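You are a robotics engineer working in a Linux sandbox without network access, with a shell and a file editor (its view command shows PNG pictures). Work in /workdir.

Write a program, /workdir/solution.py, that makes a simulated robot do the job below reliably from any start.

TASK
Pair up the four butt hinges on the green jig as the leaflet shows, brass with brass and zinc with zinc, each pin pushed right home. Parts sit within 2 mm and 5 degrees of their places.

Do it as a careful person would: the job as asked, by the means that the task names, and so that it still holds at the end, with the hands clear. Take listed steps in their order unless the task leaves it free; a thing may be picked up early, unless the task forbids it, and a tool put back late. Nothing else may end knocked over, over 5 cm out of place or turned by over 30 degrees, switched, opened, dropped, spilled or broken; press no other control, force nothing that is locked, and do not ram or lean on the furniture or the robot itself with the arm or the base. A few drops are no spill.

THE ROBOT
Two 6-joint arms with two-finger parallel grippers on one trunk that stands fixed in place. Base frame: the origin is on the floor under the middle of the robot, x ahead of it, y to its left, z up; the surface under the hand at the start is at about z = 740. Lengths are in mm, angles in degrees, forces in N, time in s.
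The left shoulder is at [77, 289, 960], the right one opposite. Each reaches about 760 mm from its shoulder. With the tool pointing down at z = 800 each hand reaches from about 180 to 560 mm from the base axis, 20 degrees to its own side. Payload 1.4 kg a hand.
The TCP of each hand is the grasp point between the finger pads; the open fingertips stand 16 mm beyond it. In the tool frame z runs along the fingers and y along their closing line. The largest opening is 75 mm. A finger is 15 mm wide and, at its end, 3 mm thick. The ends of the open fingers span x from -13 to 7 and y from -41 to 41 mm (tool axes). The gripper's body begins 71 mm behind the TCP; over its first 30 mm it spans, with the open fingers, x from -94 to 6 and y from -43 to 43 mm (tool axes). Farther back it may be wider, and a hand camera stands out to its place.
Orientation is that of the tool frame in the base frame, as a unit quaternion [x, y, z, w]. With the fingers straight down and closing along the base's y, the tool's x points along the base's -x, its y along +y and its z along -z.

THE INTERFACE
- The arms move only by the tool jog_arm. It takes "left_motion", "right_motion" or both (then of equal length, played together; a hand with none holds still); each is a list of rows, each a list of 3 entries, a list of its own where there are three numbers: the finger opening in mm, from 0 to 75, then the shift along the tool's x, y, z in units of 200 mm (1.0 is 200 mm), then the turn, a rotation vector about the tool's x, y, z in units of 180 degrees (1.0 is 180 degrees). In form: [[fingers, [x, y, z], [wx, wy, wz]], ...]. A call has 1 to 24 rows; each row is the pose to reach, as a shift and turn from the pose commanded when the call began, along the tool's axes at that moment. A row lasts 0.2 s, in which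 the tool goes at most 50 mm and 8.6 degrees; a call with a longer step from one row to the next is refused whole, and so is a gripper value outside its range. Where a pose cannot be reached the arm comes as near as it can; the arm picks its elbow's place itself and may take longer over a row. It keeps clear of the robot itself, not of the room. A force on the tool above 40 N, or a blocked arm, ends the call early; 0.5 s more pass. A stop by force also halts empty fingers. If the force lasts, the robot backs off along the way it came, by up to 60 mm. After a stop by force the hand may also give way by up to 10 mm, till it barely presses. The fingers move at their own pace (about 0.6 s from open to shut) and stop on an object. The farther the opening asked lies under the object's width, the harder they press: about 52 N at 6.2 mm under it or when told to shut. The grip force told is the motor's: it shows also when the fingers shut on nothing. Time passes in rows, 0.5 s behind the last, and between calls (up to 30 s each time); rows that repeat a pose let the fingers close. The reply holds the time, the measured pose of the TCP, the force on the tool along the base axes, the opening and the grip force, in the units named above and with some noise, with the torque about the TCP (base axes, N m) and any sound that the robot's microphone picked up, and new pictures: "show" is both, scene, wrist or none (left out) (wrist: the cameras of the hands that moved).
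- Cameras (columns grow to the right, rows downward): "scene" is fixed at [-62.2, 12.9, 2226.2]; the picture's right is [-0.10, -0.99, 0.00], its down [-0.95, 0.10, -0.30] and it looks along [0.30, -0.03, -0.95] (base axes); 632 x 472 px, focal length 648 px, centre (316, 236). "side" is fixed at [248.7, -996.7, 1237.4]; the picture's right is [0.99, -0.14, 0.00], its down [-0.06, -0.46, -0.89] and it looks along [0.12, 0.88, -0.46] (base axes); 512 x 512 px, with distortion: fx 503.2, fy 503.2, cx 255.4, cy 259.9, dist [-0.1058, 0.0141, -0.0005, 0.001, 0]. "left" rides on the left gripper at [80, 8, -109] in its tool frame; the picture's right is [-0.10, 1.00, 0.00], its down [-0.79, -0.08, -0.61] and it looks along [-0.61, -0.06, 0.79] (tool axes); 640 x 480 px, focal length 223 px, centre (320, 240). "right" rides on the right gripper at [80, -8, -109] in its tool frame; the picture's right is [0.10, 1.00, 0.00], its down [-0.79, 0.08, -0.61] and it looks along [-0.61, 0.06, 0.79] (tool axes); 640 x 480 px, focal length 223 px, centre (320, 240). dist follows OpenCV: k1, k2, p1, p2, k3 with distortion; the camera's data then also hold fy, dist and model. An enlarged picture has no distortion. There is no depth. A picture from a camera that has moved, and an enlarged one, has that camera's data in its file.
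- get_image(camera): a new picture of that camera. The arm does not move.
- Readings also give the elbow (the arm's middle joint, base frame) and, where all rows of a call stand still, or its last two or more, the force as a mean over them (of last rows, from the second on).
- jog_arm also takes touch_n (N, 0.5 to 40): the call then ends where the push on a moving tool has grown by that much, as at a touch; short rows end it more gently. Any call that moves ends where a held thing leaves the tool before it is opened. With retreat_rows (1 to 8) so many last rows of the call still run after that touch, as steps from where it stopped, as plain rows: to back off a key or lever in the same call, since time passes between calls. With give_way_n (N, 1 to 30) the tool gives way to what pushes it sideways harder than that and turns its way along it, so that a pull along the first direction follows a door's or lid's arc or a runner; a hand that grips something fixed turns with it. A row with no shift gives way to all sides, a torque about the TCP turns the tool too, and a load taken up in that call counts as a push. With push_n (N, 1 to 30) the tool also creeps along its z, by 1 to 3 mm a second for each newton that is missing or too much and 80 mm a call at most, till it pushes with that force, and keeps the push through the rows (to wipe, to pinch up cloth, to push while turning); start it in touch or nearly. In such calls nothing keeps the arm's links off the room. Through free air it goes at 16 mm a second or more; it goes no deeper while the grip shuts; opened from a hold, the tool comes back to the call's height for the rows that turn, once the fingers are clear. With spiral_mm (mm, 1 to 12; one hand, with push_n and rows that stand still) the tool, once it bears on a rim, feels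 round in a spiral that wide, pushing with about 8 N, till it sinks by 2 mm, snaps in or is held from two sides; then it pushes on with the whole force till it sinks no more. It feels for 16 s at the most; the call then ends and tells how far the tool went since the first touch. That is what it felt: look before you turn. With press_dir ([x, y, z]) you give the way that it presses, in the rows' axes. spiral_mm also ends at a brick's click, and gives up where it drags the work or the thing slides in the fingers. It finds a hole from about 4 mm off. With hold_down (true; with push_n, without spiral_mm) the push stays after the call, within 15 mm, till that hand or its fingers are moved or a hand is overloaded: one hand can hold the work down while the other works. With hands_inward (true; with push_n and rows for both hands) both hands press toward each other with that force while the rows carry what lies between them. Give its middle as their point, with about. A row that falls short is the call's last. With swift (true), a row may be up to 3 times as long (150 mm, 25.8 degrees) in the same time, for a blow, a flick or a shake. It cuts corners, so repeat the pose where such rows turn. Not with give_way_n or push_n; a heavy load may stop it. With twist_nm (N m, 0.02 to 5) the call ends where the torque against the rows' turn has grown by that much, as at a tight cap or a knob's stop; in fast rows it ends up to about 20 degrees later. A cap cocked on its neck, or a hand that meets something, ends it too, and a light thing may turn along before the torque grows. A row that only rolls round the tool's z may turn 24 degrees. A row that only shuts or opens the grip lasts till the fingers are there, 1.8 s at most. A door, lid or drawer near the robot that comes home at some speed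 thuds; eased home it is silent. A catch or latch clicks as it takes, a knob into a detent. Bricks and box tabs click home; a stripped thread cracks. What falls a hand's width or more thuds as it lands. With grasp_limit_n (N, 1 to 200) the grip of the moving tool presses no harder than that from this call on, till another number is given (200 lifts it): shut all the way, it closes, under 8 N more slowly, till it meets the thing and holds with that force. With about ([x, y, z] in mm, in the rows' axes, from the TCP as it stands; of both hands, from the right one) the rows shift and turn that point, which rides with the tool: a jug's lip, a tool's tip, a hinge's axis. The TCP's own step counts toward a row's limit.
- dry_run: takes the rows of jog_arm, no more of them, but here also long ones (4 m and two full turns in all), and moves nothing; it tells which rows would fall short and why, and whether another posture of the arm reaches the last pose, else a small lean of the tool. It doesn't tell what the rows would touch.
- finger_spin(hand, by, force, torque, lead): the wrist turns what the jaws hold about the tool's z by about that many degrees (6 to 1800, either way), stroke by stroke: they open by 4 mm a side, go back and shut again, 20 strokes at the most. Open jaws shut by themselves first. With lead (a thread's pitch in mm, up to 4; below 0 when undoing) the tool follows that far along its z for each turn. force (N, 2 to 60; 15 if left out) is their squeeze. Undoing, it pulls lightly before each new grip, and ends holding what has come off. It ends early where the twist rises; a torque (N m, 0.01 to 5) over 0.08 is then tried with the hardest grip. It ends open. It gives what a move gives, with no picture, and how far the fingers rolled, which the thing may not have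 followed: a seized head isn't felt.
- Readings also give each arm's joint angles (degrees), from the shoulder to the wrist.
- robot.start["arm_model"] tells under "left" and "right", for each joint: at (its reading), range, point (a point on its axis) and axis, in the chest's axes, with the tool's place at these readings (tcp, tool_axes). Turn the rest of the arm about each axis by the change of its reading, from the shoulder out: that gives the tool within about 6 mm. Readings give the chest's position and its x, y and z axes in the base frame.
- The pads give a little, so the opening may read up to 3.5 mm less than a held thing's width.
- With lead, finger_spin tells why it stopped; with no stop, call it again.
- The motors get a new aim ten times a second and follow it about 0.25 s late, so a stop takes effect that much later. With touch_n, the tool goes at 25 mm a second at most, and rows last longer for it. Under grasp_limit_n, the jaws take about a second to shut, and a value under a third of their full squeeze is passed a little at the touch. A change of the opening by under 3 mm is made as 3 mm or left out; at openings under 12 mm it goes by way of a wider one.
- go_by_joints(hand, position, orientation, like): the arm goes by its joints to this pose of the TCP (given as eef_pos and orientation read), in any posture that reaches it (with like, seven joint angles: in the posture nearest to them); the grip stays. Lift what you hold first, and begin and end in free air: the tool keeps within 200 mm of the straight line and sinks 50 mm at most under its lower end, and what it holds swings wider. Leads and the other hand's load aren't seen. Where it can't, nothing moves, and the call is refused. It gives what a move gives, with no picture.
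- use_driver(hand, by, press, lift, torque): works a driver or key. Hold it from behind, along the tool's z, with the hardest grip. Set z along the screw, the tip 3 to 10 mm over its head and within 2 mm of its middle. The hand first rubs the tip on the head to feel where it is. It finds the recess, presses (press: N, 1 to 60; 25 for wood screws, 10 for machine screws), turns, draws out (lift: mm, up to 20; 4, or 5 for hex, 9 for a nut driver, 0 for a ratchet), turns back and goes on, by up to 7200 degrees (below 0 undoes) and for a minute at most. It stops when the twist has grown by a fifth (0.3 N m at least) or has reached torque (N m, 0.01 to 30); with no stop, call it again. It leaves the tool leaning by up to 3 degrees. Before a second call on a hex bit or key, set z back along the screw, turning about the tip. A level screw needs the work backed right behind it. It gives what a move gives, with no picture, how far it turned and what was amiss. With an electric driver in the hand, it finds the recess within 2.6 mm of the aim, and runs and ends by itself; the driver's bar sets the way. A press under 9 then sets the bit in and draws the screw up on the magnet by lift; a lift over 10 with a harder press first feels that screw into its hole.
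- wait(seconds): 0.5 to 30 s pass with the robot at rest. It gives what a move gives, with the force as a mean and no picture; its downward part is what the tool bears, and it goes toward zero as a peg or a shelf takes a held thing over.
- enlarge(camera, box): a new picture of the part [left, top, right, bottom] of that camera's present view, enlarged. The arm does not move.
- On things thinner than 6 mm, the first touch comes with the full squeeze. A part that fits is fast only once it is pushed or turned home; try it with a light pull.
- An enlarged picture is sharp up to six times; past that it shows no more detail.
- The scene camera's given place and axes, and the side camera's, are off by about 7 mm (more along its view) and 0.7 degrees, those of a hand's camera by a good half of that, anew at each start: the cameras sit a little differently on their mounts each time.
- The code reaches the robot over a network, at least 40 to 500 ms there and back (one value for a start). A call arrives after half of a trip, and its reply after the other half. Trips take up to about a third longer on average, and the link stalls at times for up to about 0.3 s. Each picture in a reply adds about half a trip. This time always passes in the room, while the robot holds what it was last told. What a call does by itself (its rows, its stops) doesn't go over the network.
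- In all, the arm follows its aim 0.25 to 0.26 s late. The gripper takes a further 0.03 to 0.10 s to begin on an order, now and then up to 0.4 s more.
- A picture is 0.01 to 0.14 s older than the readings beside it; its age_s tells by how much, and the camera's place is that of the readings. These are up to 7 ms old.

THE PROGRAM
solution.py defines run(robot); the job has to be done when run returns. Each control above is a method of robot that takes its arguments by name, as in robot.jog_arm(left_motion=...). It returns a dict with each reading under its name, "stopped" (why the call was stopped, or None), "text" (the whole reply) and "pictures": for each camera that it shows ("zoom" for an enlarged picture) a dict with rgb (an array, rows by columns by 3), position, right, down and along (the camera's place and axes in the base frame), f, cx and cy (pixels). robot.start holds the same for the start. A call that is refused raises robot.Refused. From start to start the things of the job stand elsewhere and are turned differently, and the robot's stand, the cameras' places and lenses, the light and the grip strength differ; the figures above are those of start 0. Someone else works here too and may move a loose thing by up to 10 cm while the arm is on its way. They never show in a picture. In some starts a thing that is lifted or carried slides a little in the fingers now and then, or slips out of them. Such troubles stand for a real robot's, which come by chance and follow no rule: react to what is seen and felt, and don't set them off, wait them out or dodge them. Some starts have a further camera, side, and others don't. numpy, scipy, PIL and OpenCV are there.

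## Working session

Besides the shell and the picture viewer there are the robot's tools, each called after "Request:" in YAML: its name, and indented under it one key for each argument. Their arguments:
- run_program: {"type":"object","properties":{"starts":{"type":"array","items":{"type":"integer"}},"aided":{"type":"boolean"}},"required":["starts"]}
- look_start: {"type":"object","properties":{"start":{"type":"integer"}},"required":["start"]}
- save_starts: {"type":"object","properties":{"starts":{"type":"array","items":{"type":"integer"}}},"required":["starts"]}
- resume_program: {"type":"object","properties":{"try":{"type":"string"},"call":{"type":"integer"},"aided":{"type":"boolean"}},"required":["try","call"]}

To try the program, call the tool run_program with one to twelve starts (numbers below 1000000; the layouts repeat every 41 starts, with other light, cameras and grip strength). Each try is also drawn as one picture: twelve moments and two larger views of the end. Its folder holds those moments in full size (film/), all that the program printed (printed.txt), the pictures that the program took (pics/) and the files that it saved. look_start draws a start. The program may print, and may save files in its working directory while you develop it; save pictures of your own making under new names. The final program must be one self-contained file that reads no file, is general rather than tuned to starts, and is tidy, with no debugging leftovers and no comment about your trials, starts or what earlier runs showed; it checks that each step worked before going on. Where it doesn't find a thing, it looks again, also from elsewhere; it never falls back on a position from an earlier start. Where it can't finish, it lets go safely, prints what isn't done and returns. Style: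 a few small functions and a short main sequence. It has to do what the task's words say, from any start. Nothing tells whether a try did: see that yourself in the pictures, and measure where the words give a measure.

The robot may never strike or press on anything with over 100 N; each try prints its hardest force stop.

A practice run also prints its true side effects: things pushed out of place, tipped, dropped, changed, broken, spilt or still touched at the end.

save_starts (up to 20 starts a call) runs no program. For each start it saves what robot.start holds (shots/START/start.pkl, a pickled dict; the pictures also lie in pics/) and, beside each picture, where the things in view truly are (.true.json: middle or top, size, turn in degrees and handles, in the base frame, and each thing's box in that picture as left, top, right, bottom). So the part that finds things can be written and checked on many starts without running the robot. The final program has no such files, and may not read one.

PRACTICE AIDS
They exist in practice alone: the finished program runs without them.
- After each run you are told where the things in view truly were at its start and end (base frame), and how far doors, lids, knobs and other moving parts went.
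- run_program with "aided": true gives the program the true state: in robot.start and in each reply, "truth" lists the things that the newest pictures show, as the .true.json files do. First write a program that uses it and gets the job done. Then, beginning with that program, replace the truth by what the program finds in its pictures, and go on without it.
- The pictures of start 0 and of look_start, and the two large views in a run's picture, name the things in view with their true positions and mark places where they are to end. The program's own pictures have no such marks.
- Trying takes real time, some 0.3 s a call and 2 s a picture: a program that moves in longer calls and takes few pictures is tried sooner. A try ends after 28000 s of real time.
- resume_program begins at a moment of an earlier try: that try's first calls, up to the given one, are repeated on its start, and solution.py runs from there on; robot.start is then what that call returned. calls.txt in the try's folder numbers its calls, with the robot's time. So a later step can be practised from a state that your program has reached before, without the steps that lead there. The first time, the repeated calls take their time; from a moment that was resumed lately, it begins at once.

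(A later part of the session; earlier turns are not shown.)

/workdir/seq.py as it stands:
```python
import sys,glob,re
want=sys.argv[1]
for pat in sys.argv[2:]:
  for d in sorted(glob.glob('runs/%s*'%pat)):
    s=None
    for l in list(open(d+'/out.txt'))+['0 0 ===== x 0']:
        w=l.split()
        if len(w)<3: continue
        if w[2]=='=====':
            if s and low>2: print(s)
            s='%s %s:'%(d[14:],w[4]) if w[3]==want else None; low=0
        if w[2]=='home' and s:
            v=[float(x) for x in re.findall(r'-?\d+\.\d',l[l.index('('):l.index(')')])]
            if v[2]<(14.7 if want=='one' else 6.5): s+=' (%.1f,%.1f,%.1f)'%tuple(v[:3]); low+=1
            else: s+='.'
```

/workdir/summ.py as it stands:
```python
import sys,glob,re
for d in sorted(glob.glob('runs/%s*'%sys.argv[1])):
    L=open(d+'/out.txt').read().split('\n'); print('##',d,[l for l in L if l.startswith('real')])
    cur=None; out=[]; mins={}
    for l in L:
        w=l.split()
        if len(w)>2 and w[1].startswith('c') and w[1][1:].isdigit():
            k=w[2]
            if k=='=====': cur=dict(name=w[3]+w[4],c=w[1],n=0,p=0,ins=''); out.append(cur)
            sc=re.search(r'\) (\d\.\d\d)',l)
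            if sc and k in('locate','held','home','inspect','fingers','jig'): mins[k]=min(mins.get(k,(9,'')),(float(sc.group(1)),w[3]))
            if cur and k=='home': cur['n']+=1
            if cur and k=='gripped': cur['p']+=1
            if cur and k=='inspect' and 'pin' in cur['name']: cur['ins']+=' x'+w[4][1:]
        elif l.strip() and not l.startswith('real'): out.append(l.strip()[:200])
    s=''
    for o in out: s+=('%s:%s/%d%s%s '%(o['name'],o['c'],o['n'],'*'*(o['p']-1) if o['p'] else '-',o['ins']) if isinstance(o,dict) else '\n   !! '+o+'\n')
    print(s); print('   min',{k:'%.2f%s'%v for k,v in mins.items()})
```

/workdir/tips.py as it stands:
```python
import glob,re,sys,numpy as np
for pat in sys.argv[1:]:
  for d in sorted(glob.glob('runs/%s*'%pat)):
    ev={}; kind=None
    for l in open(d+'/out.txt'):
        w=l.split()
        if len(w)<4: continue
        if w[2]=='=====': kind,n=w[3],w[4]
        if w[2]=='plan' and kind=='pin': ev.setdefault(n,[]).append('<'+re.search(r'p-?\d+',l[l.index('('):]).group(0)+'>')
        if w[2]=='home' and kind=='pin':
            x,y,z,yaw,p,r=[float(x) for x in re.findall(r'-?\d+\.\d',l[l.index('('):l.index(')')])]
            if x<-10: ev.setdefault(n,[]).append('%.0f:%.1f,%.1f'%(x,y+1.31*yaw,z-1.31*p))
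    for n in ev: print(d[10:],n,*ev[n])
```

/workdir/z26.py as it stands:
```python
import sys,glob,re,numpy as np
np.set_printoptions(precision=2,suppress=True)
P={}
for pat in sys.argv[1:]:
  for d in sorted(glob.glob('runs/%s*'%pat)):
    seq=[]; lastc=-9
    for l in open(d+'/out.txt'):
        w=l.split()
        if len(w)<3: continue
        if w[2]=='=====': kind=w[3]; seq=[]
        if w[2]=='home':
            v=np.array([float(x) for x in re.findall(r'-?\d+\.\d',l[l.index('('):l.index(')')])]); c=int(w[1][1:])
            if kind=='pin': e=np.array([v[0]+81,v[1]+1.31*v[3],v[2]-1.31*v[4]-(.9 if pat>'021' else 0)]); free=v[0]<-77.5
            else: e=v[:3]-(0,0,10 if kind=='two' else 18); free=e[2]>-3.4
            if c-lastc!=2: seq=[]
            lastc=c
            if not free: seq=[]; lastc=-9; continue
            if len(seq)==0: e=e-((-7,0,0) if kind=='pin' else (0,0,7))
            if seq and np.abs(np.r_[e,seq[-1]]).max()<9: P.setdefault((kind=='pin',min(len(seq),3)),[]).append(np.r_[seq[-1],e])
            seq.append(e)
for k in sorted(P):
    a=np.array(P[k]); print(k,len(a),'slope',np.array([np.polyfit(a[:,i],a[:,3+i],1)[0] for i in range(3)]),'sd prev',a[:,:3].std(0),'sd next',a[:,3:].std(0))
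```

```bash
cd /workdir && python3 summ.py 025; python3 seq.py one 025 | cut -c1-220; python3 z26.py 025; python3 tips.py 025 | awk 'NF>9' | cut -c1-250
```

```text
## runs/025_start0 ['real 1081.7814331054688']
two0:c16/5 two1:c41/4 two2:c65/0- 
   !! station 3, zinc two-knuckle leaf: it is not where it was
two2:c71/4 two3:c93/0 
   !! STOP stopped in row 5 (right hand): the held thing left the tool; the commanded pose is now the measured one

   !! station 4, zinc two-knuckle leaf: it is not in the fingers
two3:c106/4 one0:c128/5 one1:c152/12 one2:c193/7* one3:c238/9 pin0:c270/6 x-0.9 pin1:c299/8 x-0.2 pin2:c333/6 x-0.6 pin3:c362/7 x-0.5 
   min {'fingers': '0.81#3', 'jig': '0.66#2', 'locate': '0.33#35', 'held': '0.68#106', 'home': '0.56#179', 'inspect': '0.55#191'}
## runs/025_start1 ['real 1139.7624552249908']
two0:c16/4 two1:c38/5 two2:c62/5 two3:c88/4 one0:c111/0- 
   !! station 1, brass one-knuckle leaf: it is not where it was
one0:c117/6* one1:c160/5* one2:c202/26 one3:c273/17* pin0:c340/6 x-0.4 pin1:c369/6 x-0.2 pin2:c398/7 x-0.4 pin3:c430/6 x-0.5 
   min {'fingers': '0.77#3', 'jig': '0.66#2', 'locate': '0.15#63', 'held': '0.69#81', 'home': '0.59#263', 'inspect': '0.57#235'}
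## runs/025_start11 ['real 1247.3359515666962']
two0:c17/4 two1:c39/4 two2:c61/4 two3:c84/6 one0:c111/6 one1:c137/21* one2:c212/7 one3:c242/0- 
   !! station 4, zinc one-knuckle leaf: it is not where it was
one3:c250/11 pin0:c290/6 x-0.4 pin1:c319/7 x-0.2 pin2:c350/7 x-1.0 x-0.9 pin3:c389/7 x-0.9 
   min {'fingers': '0.80#3', 'jig': '0.61#2', 'locate': '0.26#151', 'held': '0.67#125', 'home': '0.52#202', 'inspect': '0.51#212'}
## runs/025_start15 ['real 1020.8734469413757']
two0:c16/4 two1:c39/6 two2:c66/4 two3:c88/0- 
   !! station 4, zinc two-knuckle leaf: it is not where it was
two3:c94/4* one0:c133/10 one1:c170/7* one2:c216/8 one3:c248/6 pin0:c274/6 x-0.6 pin1:c303/6 x-0.3 pin2:c333/7 x-0.4 pin3:c364/6 x-0.6 
   min {'fingers': '0.83#3', 'jig': '0.70#2', 'locate': '0.34#50', 'held': '0.66#89', 'home': '0.54#193', 'inspect': '0.55#185'}
## runs/025_start17 ['real 982.4752840995789']
two0:c16/4 two1:c38/4 two2:c62/6 two3:c88/4 one0:c110/6* one1:c152/6 one2:c179/5 one3:c204/5 pin0:c228/6 x-0.4 pin1:c257/6 x-0.3 pin2:c287/7 x-0.4 pin3:c318/6 x-0.4 
   min {'fingers': '0.84#3', 'jig': '0.68#4', 'locate': '0.70#64', 'held': '0.66#134', 'home': '0.52#154', 'inspect': '0.53#144'}
## runs/025_start19 ['real 1117.4537971019745']
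two0:c17/5 two1:c41/4* two2:c79/4 two3:c102/4 one0:c124/6 one1:c150/9 one2:c182/16 one3:c232/5* pin0:c273/6 x-0.3 pin1:c302/7 x-0.3 pin2:c333/8 x-0.4 pin3:c367/6 x-0.4 
   min {'fingers': '0.83#1', 'jig': '0.65#2', 'locate': '0.71#7', 'held': '0.56#199', 'home': '0.53#182', 'inspect': '0.54#174'}
## runs/025_start3 ['real 1132.947901725769']
two0:c19/4 two1:c43/4 two2:c66/4 two3:c88/4 one0:c110/0- 
   !! station 1, brass one-knuckle leaf: it is not where it was
one0:c118/6* one1:c162/8* one2:c210/5 one3:c235/6 pin0:c261/7 x-0.4 pin1:c292/6 x-0.3 pin2:c322/7 x-0.3 pin3:c353/8 x-0.6 
   min {'fingers': '0.81#3', 'jig': '0.65#2', 'locate': '0.24#59', 'held': '0.69#77', 'home': '0.59#181', 'inspect': '0.65#155'}
## runs/025_start8 ['real 1226.3978378772736']
two0:c16/5* two1:c57/4 two2:c79/5 two3:c104/4 one0:c126/5 one1:c150/29* one2:c243/26* one3:c330/9 pin0:c363/6 x-0.5 pin1:c392/6 x-0.7 pin2:c421/8 x-0.5 pin3:c456/6 x-0.8 
   min {'fingers': '0.79#3', 'jig': '0.68#2', 'locate': '0.74#250', 'held': '0.68#252', 'home': '0.59#238', 'inspect': '0.52#246'}
0 0:.. (-1.2,0.0,7.9) (-0.3,-0.1,0.4) (-0.2,0.2,-1.1)
0 1:.... (0.3,-1.3,14.5) (0.4,-1.4,14.5) (0.4,-1.3,14.5).. (-0.8,1.2,8.8) (-0.3,-0.2,0.3) (-0.3,0.1,-1.1)
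0 2:.... (0.5,0.6,10.9) (0.1,-0.1,0.1) (-0.6,-0.0,-0.8)
0 3:...... (-0.0,0.6,8.8) (0.1,-0.2,0.1) (0.4,-0.2,0.1)
1 0:... (0.4,-0.4,9.5) (-0.2,-0.1,0.4) (-0.1,0.2,-0.7)
1 1:.. (-0.0,-1.0,9.8) (-0.2,-0.2,0.1) (-0.2,0.1,-0.6)
1 2:..... (1.4,1.2,14.6) (1.4,1.2,14.5) (0.9,0.9,14.5).. (1.6,0.5,14.6) (1.6,0.6,14.5) (1.5,0.7,14.5)... (1.7,0.4,14.5) (1.7,0.5,14.5) (1.7,0.6,14.5).... (-0.9,-0.1,8.0) (0.1,-0.3,0.2) (-0.3,0.6,-0.9)
1 3:.... (1.0,0.7,14.6) (1.1,0.7,14.6) (1.1,0.7,14.6).. (0.8,0.4,14.5) (0.9,0.4,14.5) (1.0,0.4,14.6).. (-0.7,-0.1,9.2) (-0.1,-0.3,0.6) (-0.4,0.5,-1.0)
11 0:... (0.3,-0.3,11.1) (-0.0,-0.3,0.7) (-0.5,0.4,-0.6)
11 1:..... (1.0,-1.1,14.6). (1.1,-1.2,14.6)...... (0.8,-0.5,14.6) (0.9,-0.6,14.6).. (0.3,-0.8,10.6) (-0.4,-0.4,0.2) (-0.5,0.7,-0.6)
11 2:.... (0.0,0.4,10.7) (-0.3,-0.4,0.3) (-0.1,0.3,-0.6)
11 3:.. (-1.0,0.2,14.5) (5.2,2.6,14.3). (-1.9,-1.3,14.6).. (-0.6,1.0,10.3) (-0.1,0.0,0.4) (0.3,0.2,-0.1)
15 0:....... (-0.3,0.1,11.1) (0.6,-0.2,-0.5) (-0.2,-0.3,-1.0)
15 1:... (-0.5,-1.1,11.1) (-0.7,-0.9,4.2) (-0.1,-0.1,0.4) (-1.1,-0.5,-1.1)
15 2:... (-0.4,0.9,13.8) (-0.4,0.9,13.7) (-0.2,-1.7,7.2) (0.5,-0.3,-0.4) (-0.2,-0.1,-1.4)
15 3:.. (-1.0,0.1,14.2) (-0.6,0.6,8.3) (0.2,-0.2,0.2) (-0.5,0.4,-1.5)
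17 0:.. (-0.1,-0.1,9.9) (-0.2,-0.3,3.7) (-0.3,-0.1,0.5) (-0.5,-1.0,-0.8)
17 1:.. (-0.4,-0.2,8.1) (-0.2,-0.5,3.7) (-0.1,-0.4,0.3) (-0.2,-0.9,-1.1)
17 2:.. (0.2,-0.6,10.2) (0.1,-0.3,0.3) (-0.6,0.2,-1.2)
17 3:.. (-0.7,0.3,7.9) (0.0,0.0,0.9) (0.9,1.3,0.7)
19 0:.. (-0.4,-0.1,8.2) (-0.1,-0.6,3.4) (0.6,-0.3,0.8) (0.0,-1.2,0.5)
19 1:..... (0.2,-0.9,11.8) (0.1,-1.0,2.3) (0.3,-0.4,0.9) (-0.5,0.2,-0.5)
19 2:... (0.8,0.5,14.6) (0.8,0.5,14.5) (0.9,0.5,14.5).. (0.6,0.6,14.6) (0.6,0.7,14.5) (0.7,0.6,14.5).. (-1.2,-1.4,7.0) (0.1,-0.2,0.1) (-0.7,-0.1,-1.0)
19 3:.. (-0.6,0.4,11.0) (-0.2,-0.0,0.3) (-0.1,-0.0,-1.2)
3 0:... (-0.7,0.2,8.5) (-0.2,0.0,0.5) (-0.9,-0.8,-0.7)
3 1:.... (-0.3,-0.4,8.9) (-0.3,-0.4,3.9) (-0.2,-0.1,0.2) (-0.5,-0.4,-0.6)
3 2:.. (-0.8,-0.4,9.0) (0.1,-0.4,0.4) (-0.7,1.1,-1.6)
3 3:... (-1.0,0.3,9.7) (0.0,-0.1,0.1) (-0.4,-0.7,-1.2)
8 0:.. (0.6,-0.3,11.1) (-0.1,-0.2,0.5) (-0.1,-0.3,-0.8)
8 1:.... (2.9,-1.2,14.4)... (3.9,-1.8,14.3)....... (1.1,-1.2,14.5) (1.1,-1.2,14.5) (1.2,-1.3,14.5)... (0.9,0.1,14.6) (1.0,-0.0,14.6).. (0.2,0.1,10.0) (-0.1,-0.1,0.2) (-0.3,-0.1,-0.3)
8 2:......... (1.1,2.1,12.0) (1.1,2.2,11.8).... (2.3,0.9,14.5)....... (0.4,0.8,7.9) (-0.3,-0.4,0.4) (0.9,-1.2,-0.5)
8 3:..... (-0.9,-0.7,14.2) (-0.6,-0.0,7.9) (-0.2,-0.3,0.4) (-0.2,0.2,-0.8)
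(False, 1) 79 slope [-0.2   0.01 -0.14] sd prev [2.23 2.45 2.64] sd next [1.01 0.71 1.54]
(False, 2) 36 slope [ 0.07 -0.38  0.01] sd prev [1.43 0.97 1.84] sd next [0.75 0.66 1.43]
(False, 3) 41 slope [0.13 0.27 0.06] sd prev [1.08 0.76 1.5 ] sd next [1.05 0.72 1.74]
(True, 1) 32 slope [ 0.02 -0.07 -0.04] sd prev [2.54 2.71 1.63] sd next [0.9  0.73 1.3 ]
(True, 2) 12 slope [-0.49  0.02  0.05] sd prev [0.9  0.66 1.97] sd next [1.36 0.7  0.81]
(True, 3) 3 slope [ 0.21  0.54 -0.05] sd prev [1.25 0.89 0.94] sd next [0.26 0.49 0.25]
tart0 1 <p10> -89:3.0,-0.3 -79:0.9,-3.3 -82:0.5,-0.3 -81:0.9,0.7 -63:0.7,1.8 -43:0.4,0.6 -21:-0.3,-0.0
tart19 2 <p10> -88:-1.7,-3.7 -71:0.5,2.0 -81:-0.9,2.2 -80:-0.8,1.2 -60:-0.4,1.4 -41:-0.2,0.8 -21:-0.1,0.4
tart3 3 <p10> -91:1.0,0.1 -82:1.6,-0.0 -82:-1.4,1.7 -81:-0.2,0.8 -62:-0.0,1.8 -41:-0.4,0.7 -24:-0.3,-0.2
tart8 2 <p10> -91:-2.0,-2.6 -82:0.4,2.6 -79:-1.2,-0.2 -81:0.1,1.3 -63:0.6,0.9 -43:-0.2,0.7 -22:0.2,0.6
```

```bash
cd /workdir && cat build.sh && wc -l parts/*.py core.py
```

```text
cd /workdir; cat parts/*.py > core.py
   239 parts/a_geometry.py
   184 parts/b_vision.py
   174 parts/c_arm.py
   173 parts/d_bench.py
   333 parts/e_job.py
  1103 core.py
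  2206 total
```

```bash
cd /workdir && cat parts/a_geometry.py parts/b_vision.py
```

```text
"""Pair four butt hinges on the jig: two-knuckle leaves, one-knuckle leaves, then pins.

The parts are found in the scene camera's picture. Near them, models of their edges are fitted to
the hand camera's pictures, and the hand is steered by what it sees, not by the arm's readings.

Lengths are in mm, angles in degrees, and a pose is a 4x4 matrix. A leaf's frame, like the jig's,
has x along the hinge's axis (away from the robot) and its origin under the middle of that axis.
A pin's frame has x toward its tip and its origin on the axis, at the head's shoulder.
"""
from collections import namedtuple
from contextlib import suppress
from copy import copy
from itertools import product

import cv2
import numpy as np
from numpy.linalg import inv, norm
from scipy.spatial import ConvexHull
from scipy.spatial.transform import Rotation

TABLE = 740.0            # height of the bench
JIG_HEIGHT = 30.0
STATION_PITCH = 106.4
PEG_HEIGHT = 5.6
HALF_LENGTH = 38.0       # of a leaf
PLATE = 2.8              # thickness of a leaf
KNUCKLE = 7.2            # radius of a knuckle, and height of the hinge's axis
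PIN_LENGTH = 75.0        # from the shoulder to the tip
PIN_HEAD = 15.6
REST_HEIGHT = 26.0       # of a pin's axis on its rest
FINGERTIP = 16.0         # how far the fingers stand beyond the TCP
HOLES = {"two": [(26, 36.1), (-26, 36.1), (0, 25.1)], "one": [(26, -25.1), (-26, -25.1), (0, -36.1)]}
KNUCKLES = {"two": [(13.0, 38.0), (-38.0, -13.0)], "one": [(-12.5, 12.5)]}


class Trouble(Exception):
    """A step did not work."""


class Missing(Trouble):
    """A part is not where it seemed to be."""


# ---------------------------------------------------------------- poses

def frame(x=0.0, y=0.0, z=0.0, yaw=0.0, pitch=0.0, roll=0.0):
    return rigid(Rotation.from_euler("ZYX", [yaw, pitch, roll], degrees=True).as_matrix(), (x, y, z))


def rigid(rotation, position):
    pose = np.eye(4)
    pose[:3, :3], pose[:3, 3] = rotation, position
    return pose


def spin(vector):
    """The rotation matrix of a rotation vector in radians."""
    return Rotation.from_rotvec(vector).as_matrix()


def turn_of(pose):
    return Rotation.from_matrix(pose[..., :3, :3]).as_rotvec(degrees=True)


def yaw_of(pose):
    return np.degrees(np.arctan2(pose[1, 0], pose[0, 0]))


def apply(pose, points):
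    return np.asarray(points, float) @ pose[:3, :3].T + pose[:3, 3]


def offset(a, b):
    """How far one pose lies from another: mm along, and degrees about, its axes."""
    return np.abs(np.r_[(inv(a) @ b)[:3, 3], turn_of(inv(a) @ b)])


def apart(a, b):
    """The distance between two poses, seen from above."""
    return norm(a[:2, 3] - b[:2, 3])


# ---------------------------------------------------------------- shapes

def line(a, b, step=2.0, face=(0, 0, 0)):
    """Edge samples: rows of point, tangent and the normal of a face that has to be in view."""
    a, b = np.array(a, float), np.array(b, float)
    count = max(2, int(norm(b - a) / step))
    points = a + (np.arange(count)[:, None] + 0.5) / count * (b - a)
    return np.hstack([points, np.tile(np.r_[(b - a) / norm(b - a), face], (count, 1))])


def loop(corners, face=(0, 0, 0)):
    return np.vstack([line(a, b, 3.0, face) for a, b in zip(corners, np.roll(corners, 1, 0))])


def ring(centre, radius, axis, count, face=(0, 0)):
    """Edge samples of a circle about a frame's axis; face has an axial and a radial part."""
    along, u, v = np.roll(np.eye(3), -axis, 0)
    angle = np.arange(count)[:, None] * 2 * np.pi / count
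    out = np.cos(angle) * u + np.sin(angle) * v
    return np.hstack([centre + radius * out, np.cross(along, out), face[0] * along + face[1] * out])


def hull(points):
    """A convex solid, as its planes."""
    return np.unique(ConvexHull(points).equations.round(4), axis=0)


def block(*spans):
    return hull(list(product(*spans)))


def barrel(x0, x1, z, radius):
    return hull(np.vstack([ring((x, 0, z), radius, 0, 16)[:, :3] for x in (x0, x1)]))


class Shape:
    """Sharp edges, cylinders (whose outline depends on the view) and solids that hide them."""

    def __init__(self, edges=(), rods=(), solids=()):
        self.edges, self.rods, self.solids = np.vstack([np.zeros((0, 9)), *edges]), list(rods), list(solids)

    def __add__(self, other):
        return Shape([self.edges, other.edges], self.rods + other.rods, self.solids + other.solids)

    def at(self, pose):
        edges = (self.edges.reshape(-1, 3) @ pose[:3, :3].T).reshape(-1, 9)
        edges[:, :3] += pose[:3, 3]
        rods = [(apply(pose, a), apply(pose, b), radius) for a, b, radius in self.rods]
        return Shape([edges], rods, [planes @ inv(pose) for planes in self.solids])

    def contains(self, points, margin=0.0):
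        inside = [(points @ p[:, :3].T + p[:, 3] < margin).all(-1) for p in self.solids]
        return np.any([np.zeros(points.shape[:-1], bool)] + inside, 0)

    def hides(self, points, eye, margin):
        hidden = np.zeros(len(points), bool)
        for planes in self.solids:
            near, far = (p @ planes[:, :3].T + planes[:, 3] - margin for p in (eye, points))
            cut = near / np.where(near == far, 1e-9, near - far)
            enter = np.where(near > 0, np.where(far < 0, cut, 2), 0).max(1)
            hidden |= enter < np.where((near <= 0) & (far > 0), cut, 1).min(1)
        return hidden

    def outline(self, eye):
        """The edge samples that can be seen from the eye."""
        edges = [self.edges]
        for a, b, radius in self.rods:
            along = np.subtract(b, a) / norm(np.subtract(b, a))
            toward = eye - a - along * (along @ (eye - a))
            cos = min(radius / norm(toward), 1.0)
            for sin in (np.sqrt(1 - cos ** 2), -np.sqrt(1 - cos ** 2)):
                side = radius / norm(toward) * (cos * toward + sin * np.cross(along, toward))
                edges.append(line(a + side, b + side))
        edges = np.vstack(edges)
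        edges = edges[((eye - edges[:, :3]) * edges[:, 6:]).sum(1) >= 0]
        return edges[~self.hides(edges[:, :3], eye, -0.3)]


def leaf_shape(kind):
    side = 1 if kind == "two" else -1
    inner, outer, top, end = 8.5 * side, 46.1 * side, PLATE - 0.6, HALF_LENGTH
    edges = [line((1 - end, outer, top), (end - 1, outer, top))]
    edges += [line((x, inner + side, top), (x, outer - side, top)) for x in (-end, end)]
    for x0, x1 in KNUCKLES["one" if kind == "two" else "two"]:
        edges.append(line((x0 + 1, inner, top), (x1 - 1, inner, top)))
    for x, y in HOLES[kind]:
        edges += [ring((x, y, PLATE), 4.0, 2, 20), ring((x, y, PLATE - 1.45), 2.7, 2, 16, (0.7, -0.72))]
    rods, solids = [], [block((-end, end), (inner, outer), (0, PLATE - 1.3))]
    for x0, x1 in KNUCKLES[kind]:
        rods.append(((x0 + 1, 0, KNUCKLE), (x1 - 1, 0, KNUCKLE), KNUCKLE + 0.1))
        solids.append(barrel(x0 + 0.7, x1 - 0.7, KNUCKLE, KNUCKLE))
        for x, out in ((x0, -1), (x1, 1)):
            edges += [ring((x - 0.7 * out, 0, KNUCKLE), KNUCKLE + 0.1, 0, 24, (0, 1)),
                      ring((x, 0, KNUCKLE), KNUCKLE - 0.6, 0, 24, (out, 0)),
                      ring((x - 0.9 * out, 0, KNUCKLE), 4.3, 0, 24, (out, -0.5))]
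    return Shape(edges, rods, solids)


def pin_shape():
    edges = [ring((-PIN_HEAD, 0, 0), 4.0, 0, 20), ring((-12.5, 0, 0), 7.0, 0, 32),
             ring((0, 0, 0), 7.0, 0, 32), ring((PIN_LENGTH - 0.4, 0, 0), 2.3, 0, 16, (1, 1))]
    rods = [((-12.5, 0, 0), (0, 0, 0), 7.0), ((1, 0, 0), (70, 0, 0), 4.0)]
    return Shape(edges, rods, [barrel(-PIN_HEAD, 0, 0, 4), barrel(-12.5, 0, 0, 7), barrel(0, 70, 0, 4)])


def station(number):
    """A hinge's place in the jig's frame, counted from the left."""
    return frame(y=(1.5 - number) * STATION_PITCH)


def jig_shape():
    front, fence, back, top, end = -38.0, 42.4, 53.9, 13.2, 212.7
    edges = [line((x, -end, z), (x, end, z), 4) for x, z in ((front, 0), (fence, top), (back, top))]
    for y in (-end, end):
        edges += [line((front, y, 0), (fence, y, 0)), line((fence, y, top), (back, y, top))]
    rods = []
    for middle in (station(number)[1, 3] for number in range(4)):
        label = [(front, middle + y, z) for y, z in ((-30.4, -4), (30.4, -4), (30.4, -22), (-30.4, -22))]
        edges.append(loop(label, (-1, 0, 0)))
        for x, y in np.add(HOLES["two"][:2] + HOLES["one"][:2], (0, middle)):
            edges += [ring((x, y, 3.9), 2.6, 2, 20, (0.7, 0.7)), ring((x, y, PEG_HEIGHT), 1.07, 2, 8),
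                      ring((x, y, 0), 2.6, 2, 16, (0, 1))]
            rods.append(((x, y, 0), (x, y, 3.9), 2.6))
    solids = [block((front, back), (-end, end), (-JIG_HEIGHT, 0)), block((fence, back), (-end, end), (0, top))]
    return Shape(edges, rods, solids)


def rest_shape():
    """The wooden rest with two pins on it; its origin is on the bench."""
    edges, solids = [], []
    for x0, x1, top in ((-40, 40, 6), (-23, -13, REST_HEIGHT), (19, 29, REST_HEIGHT)):
        edges.append(loop([(x0, -50, top), (x1, -50, top), (x1, 50, top), (x0, 50, top)]))
        solids.append(block((x0, x1), (-50, 50), (0, top)))
    return sum((pin_shape().at(frame(-35.2, y, REST_HEIGHT)) for y in (25, -25)), Shape(edges, (), solids))


def finger_shape(gap):
    """Both fingers and the gripper's body, in the tool's frame."""
    edges, solids = [], [block((-94, 6), (-30, 30), (-110, -61))]
    for side in (1, -1):
        def at(x, thickness, z):
            return x, side * (gap / 2 + thickness), z
        edges += [line(at(6, 2.8, 15), at(6, 7.4, -10.9), 1.5), line(at(6, 7.4, -10.9), at(6, 12.1, -22), 1.5),
                  line(at(6, 0.4, 16), at(6, 1.6, 16), 0.3), line(at(4, 0, 16), at(-4, 0, 16), 1),
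                  line(at(-9.2, 0, 14), at(-27.3, 0.7, -8), 1.5)]
        neck = [at(-27, 0.7, -9), at(6, 1, -11), at(6, 7.4, -11)]
        solids += [hull(neck + [at(6, 3.5, -68), at(-75, 3, -68), at(-75, 3, -60), at(6, 25, -68), at(6, 25, -52)]),
                   hull(neck + [at(x, thickness, 16) for x in (6, -7) for thickness in (0, 2.7)])]
    return Shape(edges, (), solids)


SHAPES = {"two": leaf_shape("two"), "one": leaf_shape("one"), "pin": pin_shape(), "rest": rest_shape()}
PIN = SHAPES["pin"]
PIN_END = Shape([PIN.edges[PIN.edges[:, 0] < 10]], PIN.rods[:1], PIN.solids)
PIN_IN_BORE = Shape([PIN.edges[PIN.edges[:, 0] < -10]], PIN.rods, PIN.solids)
JIG = jig_shape()
NOTHING = Shape()


# ---------------------------------------------------------------- seeing

LOOSE = (10, 10, 10, 5, 5, 5)        # how far a fit may stray from its guess: mm along, degrees about x, y, z
LEVEL = (10, 10, 20, 0.1, 0.1, 5)
FLAT = (10, 10, 0.1, 0.1, 0.1, 5)
TILTED = (10, 10, 0.1, 10, 10, 5)
SHIFTED = (10, 10, 10, 0.3, 0.3, 0.3)
FIXED = (0.3, 0.3, 0.3, 0.1, 0.1, 0.1)
AXIAL = (10, 1, 1, 0.1, 1, 1)
NEAR = (4, 3, 2, 1.5, 1, 0.8, 0.8)   # how far off, in mm, a fit seeks its edges, round by round
WIDE = (9, 9, 7, 7, 5, 5) + NEAR


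def camera_pose(picture):
    axes = np.array([picture["right"], picture["down"], picture["along"]]).T
    return rigid(Rotation.from_matrix(axes).as_matrix(), picture["position"])


def lens_of(picture):
    f = picture["f"]
    return np.array([[f, 0, picture["cx"] - 0.5], [0, f, picture["cy"] - 0.5], [0, 0, 1]])


def project(lens, points):
    return points[:, :2] / np.maximum(points[:, 2:], 1) * lens[0, 0] + lens[:2, 2]


def slopes(image):
    return cv2.Sobel(image, -1, 1, 0) / 8, cv2.Sobel(image, -1, 0, 1) / 8


class View:
    """A picture, with the pose of its camera and what is known to stand in the way."""

    def __init__(self, picture, pose, screen=NOTHING):
        self.rgb, self.lens, self.pose, self.screen = picture["rgb"], lens_of(picture), pose, screen
        self.image = cv2.GaussianBlur(16 * np.sqrt(self.rgb.astype(np.float32) + 10), (0, 0), 0.9)
        self.slopes, self.heeded = slopes(self.image), np.ones(self.rgb.shape[:2], np.float32)

    def since(self, before):
        """This view, blind to all that has stayed the same since an earlier one of the same place."""
        view, change = copy(self), norm(cv2.GaussianBlur(self.image - before.image, (0, 0), 1), axis=2)
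        view.heeded = cv2.dilate(np.float32(change > 10), np.ones((5, 5)))
        view.slopes = [slope * view.heeded[..., None] for slope in self.slopes]
        return view

    def pixels(self, pose, points):
        return project(self.lens, apply(inv(self.pose) @ pose, points))

    def visible(self, shape, pose, screen):
        """The shape's edge samples that this picture should show."""
        edges = shape.outline((inv(pose) @ self.pose)[:3, 3])
        pixels = self.pixels(pose, edges[:, :3])
        edges = edges[((pixels > 2) & (pixels < np.array(self.rgb.shape[1::-1]) - 3)).all(1)]
        return edges[~(self.screen + screen).hides(apply(pose, edges[:, :3]), self.pose[:3, 3], 0.8)]

    def nearest_edges(self, pose, edges, reach):
        """For each sample: the picture's edge within reach (pixels), its normal and its weight."""
        pixels = self.pixels(pose, edges[:, :3])
        along = self.pixels(pose, edges[:, :3] + 0.1 * edges[:, 3:6]) - pixels
        along /= norm(along, axis=1, keepdims=True) + 1e-9
        normal = along[:, ::-1] * (-1, 1)
        steps = np.arange(-reach, reach + 0.01, 0.5)
        grid = (pixels[:, None] + steps[:, None] * normal[:, None]).astype(np.float32)
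        slope = np.stack([cv2.remap(s, grid, None, cv2.INTER_CUBIC) for s in self.slopes], -1)
        across, lengthwise = (norm(np.einsum("nsck,nk->nsc", slope, d), axis=2) for d in (normal, along))
        before, here, after = across[:, :-2], across[:, 1:-1], across[:, 2:]
        peak = (here >= before) & (here > after) & (here > 2 * lengthwise[:, 1:-1]) & (here > 1.5)
        strength = peak * here / (here + 5)
        best = np.arange(len(edges)), (strength * np.exp(-2 * (steps[1:-1] / reach) ** 2)).argmax(1)
        fine = 0.25 * (before - after)[best] / np.minimum((before - 2 * here + after)[best], -1e-6)
        offset = steps[1:-1][best[1]] + np.clip(fine, -0.5, 0.5)
        return pixels + offset[:, None] * normal, normal, strength[best]

    def fit(self, shape, guess, stray=LOOSE, screen=NOTHING, reaches=NEAR):
        """The pose that lays the shape on the picture's edges, and the share of its edges found."""
        pose, stiffness = guess, np.r_[np.ones(3), np.full(3, 57.3)] / stray
        for reach in reaches:
            edges = self.visible(shape, pose, screen)
            if len(edges) < 20:
                return guess, 0.0
            points = edges[:, :3]
            scale = self.lens[0, 0] / np.median(apply(inv(self.pose) @ pose, points)[:, 2])
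            reach = max(reach * scale, 2.5)
            found, normal, strength = self.nearest_edges(pose, edges, reach)
            for _ in range(4):
                seen = inv(self.pose) @ pose
                near = apply(seen, points)
                miss = ((project(self.lens, near) - found) * normal).sum(1)
                pull = np.c_[normal, -(normal * near[:, :2]).sum(1) / near[:, 2]]
                pull = (pull * self.lens[0, 0] / near[:, 2:]) @ seen[:3, :3]
                slope = np.c_[pull, np.cross(points, pull)]
                weighted = slope.T * strength / ((reach / 4) ** 2 + miss ** 2) / 4
                moved = inv(guess) @ pose
                drift = np.r_[moved[:3, 3], np.radians(turn_of(moved))]
                step = -np.linalg.solve(weighted @ slope + np.diag(stiffness ** 2),
                                        weighted @ miss + stiffness ** 2 * drift)
                pose = pose @ rigid(spin(step[3:]), step[:3])
        return pose, float(np.mean((strength > 0) * np.exp(-(miss / 1.2) ** 2)))

    def best(self, shape, starts, stray=LOOSE, screen=NOTHING, reaches=NEAR):
        return max((self.fit(shape, start, stray, screen, reaches) for start in starts), key=lambda fit: fit[1])

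    def directions(self, plane, half, cell):
        """The picture's edge directions (as doubled angles) on a square of a frame's x-y plane."""
        to_plane = np.array([[cell / 2, 0, -half], [0, cell / 2, -half], [0, 0, 0], [0, 0, 1]])
        size = 2 * int(2 * half / cell) + 1
        warp, flags = self.lens @ (inv(self.pose) @ plane)[:3] @ to_plane, cv2.INTER_LINEAR | cv2.WARP_INVERSE_MAP
        flat = cv2.pyrDown(cv2.warpPerspective(np.dstack([self.image, self.heeded]), warp, (size, size),
                                               flags=flags, borderMode=cv2.BORDER_REPLICATE))
        dx, dy = (slope[..., :3] * flat[..., 3:] for slope in slopes(flat))
        field = np.dstack([(dx * dx - dy * dy).sum(2), (2 * dx * dy).sum(2)])
        return cv2.GaussianBlur(field / ((dx * dx + dy * dy).sum(2)[..., None] + 16), (0, 0), 0.8)

    def search(self, shape, guess, span, yaws, count, screen=NOTHING, cell=1.0):
        """The likeliest poses of a shape, shifted by up to span and turned in its own x-y plane."""
        eye = (inv(guess) @ self.pose)[:3, 3]
        shadows = []
        for yaw in yaws:
            turned = shape.at(frame(yaw=yaw))
            edges = turned.outline(eye) if span > 60 else self.visible(turned, guess, screen)
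            ends = np.stack([edges[:, :3], edges[:, :3] + 0.1 * edges[:, 3:6]])
            ends = (eye + (ends - eye) * eye[2] / (eye[2] - ends[..., 2:]))[..., :2]
            shadows.append((ends[0] / cell, 2 * np.arctan2(*(ends[1] - ends[0]).T[::-1]) + np.pi))
        size = int(max(np.abs(points).max(initial=0) for points, _ in shadows)) + 2
        shifts = int(span / cell)
        field = self.directions(guess, (shifts + size) * cell, cell)
        scores = []
        for points, angle in shadows:
            template = np.zeros((2 * size + 1, 2 * size + 1, 2), np.float32)
            np.add.at(template, tuple(np.rint(points + size).astype(int).T[::-1]), np.c_[np.cos(angle), np.sin(angle)])
            scores.append(cv2.matchTemplate(field, template, cv2.TM_CCORR) / max(len(points), 20))
        best, which, poses = np.max(scores, 0), np.argmax(scores, 0), []
        for _ in range(count):
            row, column = np.unravel_index(best.argmax(), best.shape)
            poses.append(guess @ frame((column - shifts) * cell, (row - shifts) * cell, yaw=yaws[which[row, column]]))
            cv2.circle(best, (int(column), int(row)), int(max(3, span / 30) / cell), -1, -1)
        return poses

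    def find(self, shape, guess, span=0, yaws=(0,), stray=LOOSE, screen=NOTHING):
        """The best fit near a guess, and its score."""
        pose, score = self.fit(shape, guess, stray, screen)
        if score > 0.64 and shape is not PIN:
            return pose, score
        if span:
            pose, _ = self.best(shape, [pose] + self.search(shape, guess, span, yaws, 3, screen), stray, screen)
        sight = (inv(pose) @ self.pose)[:3, 3]
        nudges = [(0, 0, 0), (3, 0, 0), (-3, 0, 0), (0, 3, 0), (0, -3, 0)]
        nudges += [depth * sight / norm(sight) for depth in (-6, 6) if stray[2] > 1]
        return self.best(shape, [pose @ frame(*nudge) for nudge in nudges], stray, screen)

    def recognise(self, kind, guess, span=0, yaws=(0,), stray=LOOSE):
        """Find a loose part; a pin is told from other straight things by its head."""
        pose, score = self.find(SHAPES[kind], guess, span, yaws, stray)
        if kind == "pin":
            score = min(score, self.fit(PIN_END, pose, FIXED, reaches=(0.8,))[1] + 0.15)
        return pose, score

    def metal(self, shape, pose):
        """Tell brass from zinc by the colour of a part's round faces, where they do not glare."""
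        skin = np.vstack([ring(middle, radius, 0, 16, (0, 1))
                          for a, b, radius in shape.rods for middle in np.linspace(a, b, 8)[1:-1]])
        sight = (inv(pose) @ self.pose)[:3, 3] - skin[:, :3]
        spots = self.pixels(pose, skin[(sight * skin[:, 6:]).sum(1) > 0.7 * norm(sight, axis=1), :3])
        red, _, blue = cv2.remap(self.rgb, spots.astype(np.float32)[None], None, cv2.INTER_LINEAR)[0].T + 1.0
        return "brass" if np.median(((red - blue) / (red + blue))[red <= np.median(red)]) > 0.17 else "zinc"


def enlarged(robot, camera, pose, points):
    """An enlarged picture round some points, from a camera that stands at this pose."""
    whole = robot.start["pictures"][camera]
    size = np.array(whole["rgb"].shape[1::-1], float)
    pixels = np.clip(project(lens_of(whole), apply(inv(pose), points)), 0, size)
    half = size / 2 * np.clip((np.ptp(pixels, axis=0) / size).max(), 1 / 6, 0.99)
    centre = np.clip((pixels.min(0) + pixels.max(0)) / 2, half, size - half)
    box = [int(round(value)) for value in (*(centre - half), *(centre + half))]
    return robot.enlarge(camera=camera, box=box)["pictures"]["zoom"]


def patch(pose, dx, dy):
    """The corners of a rectangle round a pose."""
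    return apply(pose, list(product((-dx, dx), (-dy, dy), (0,))))
```

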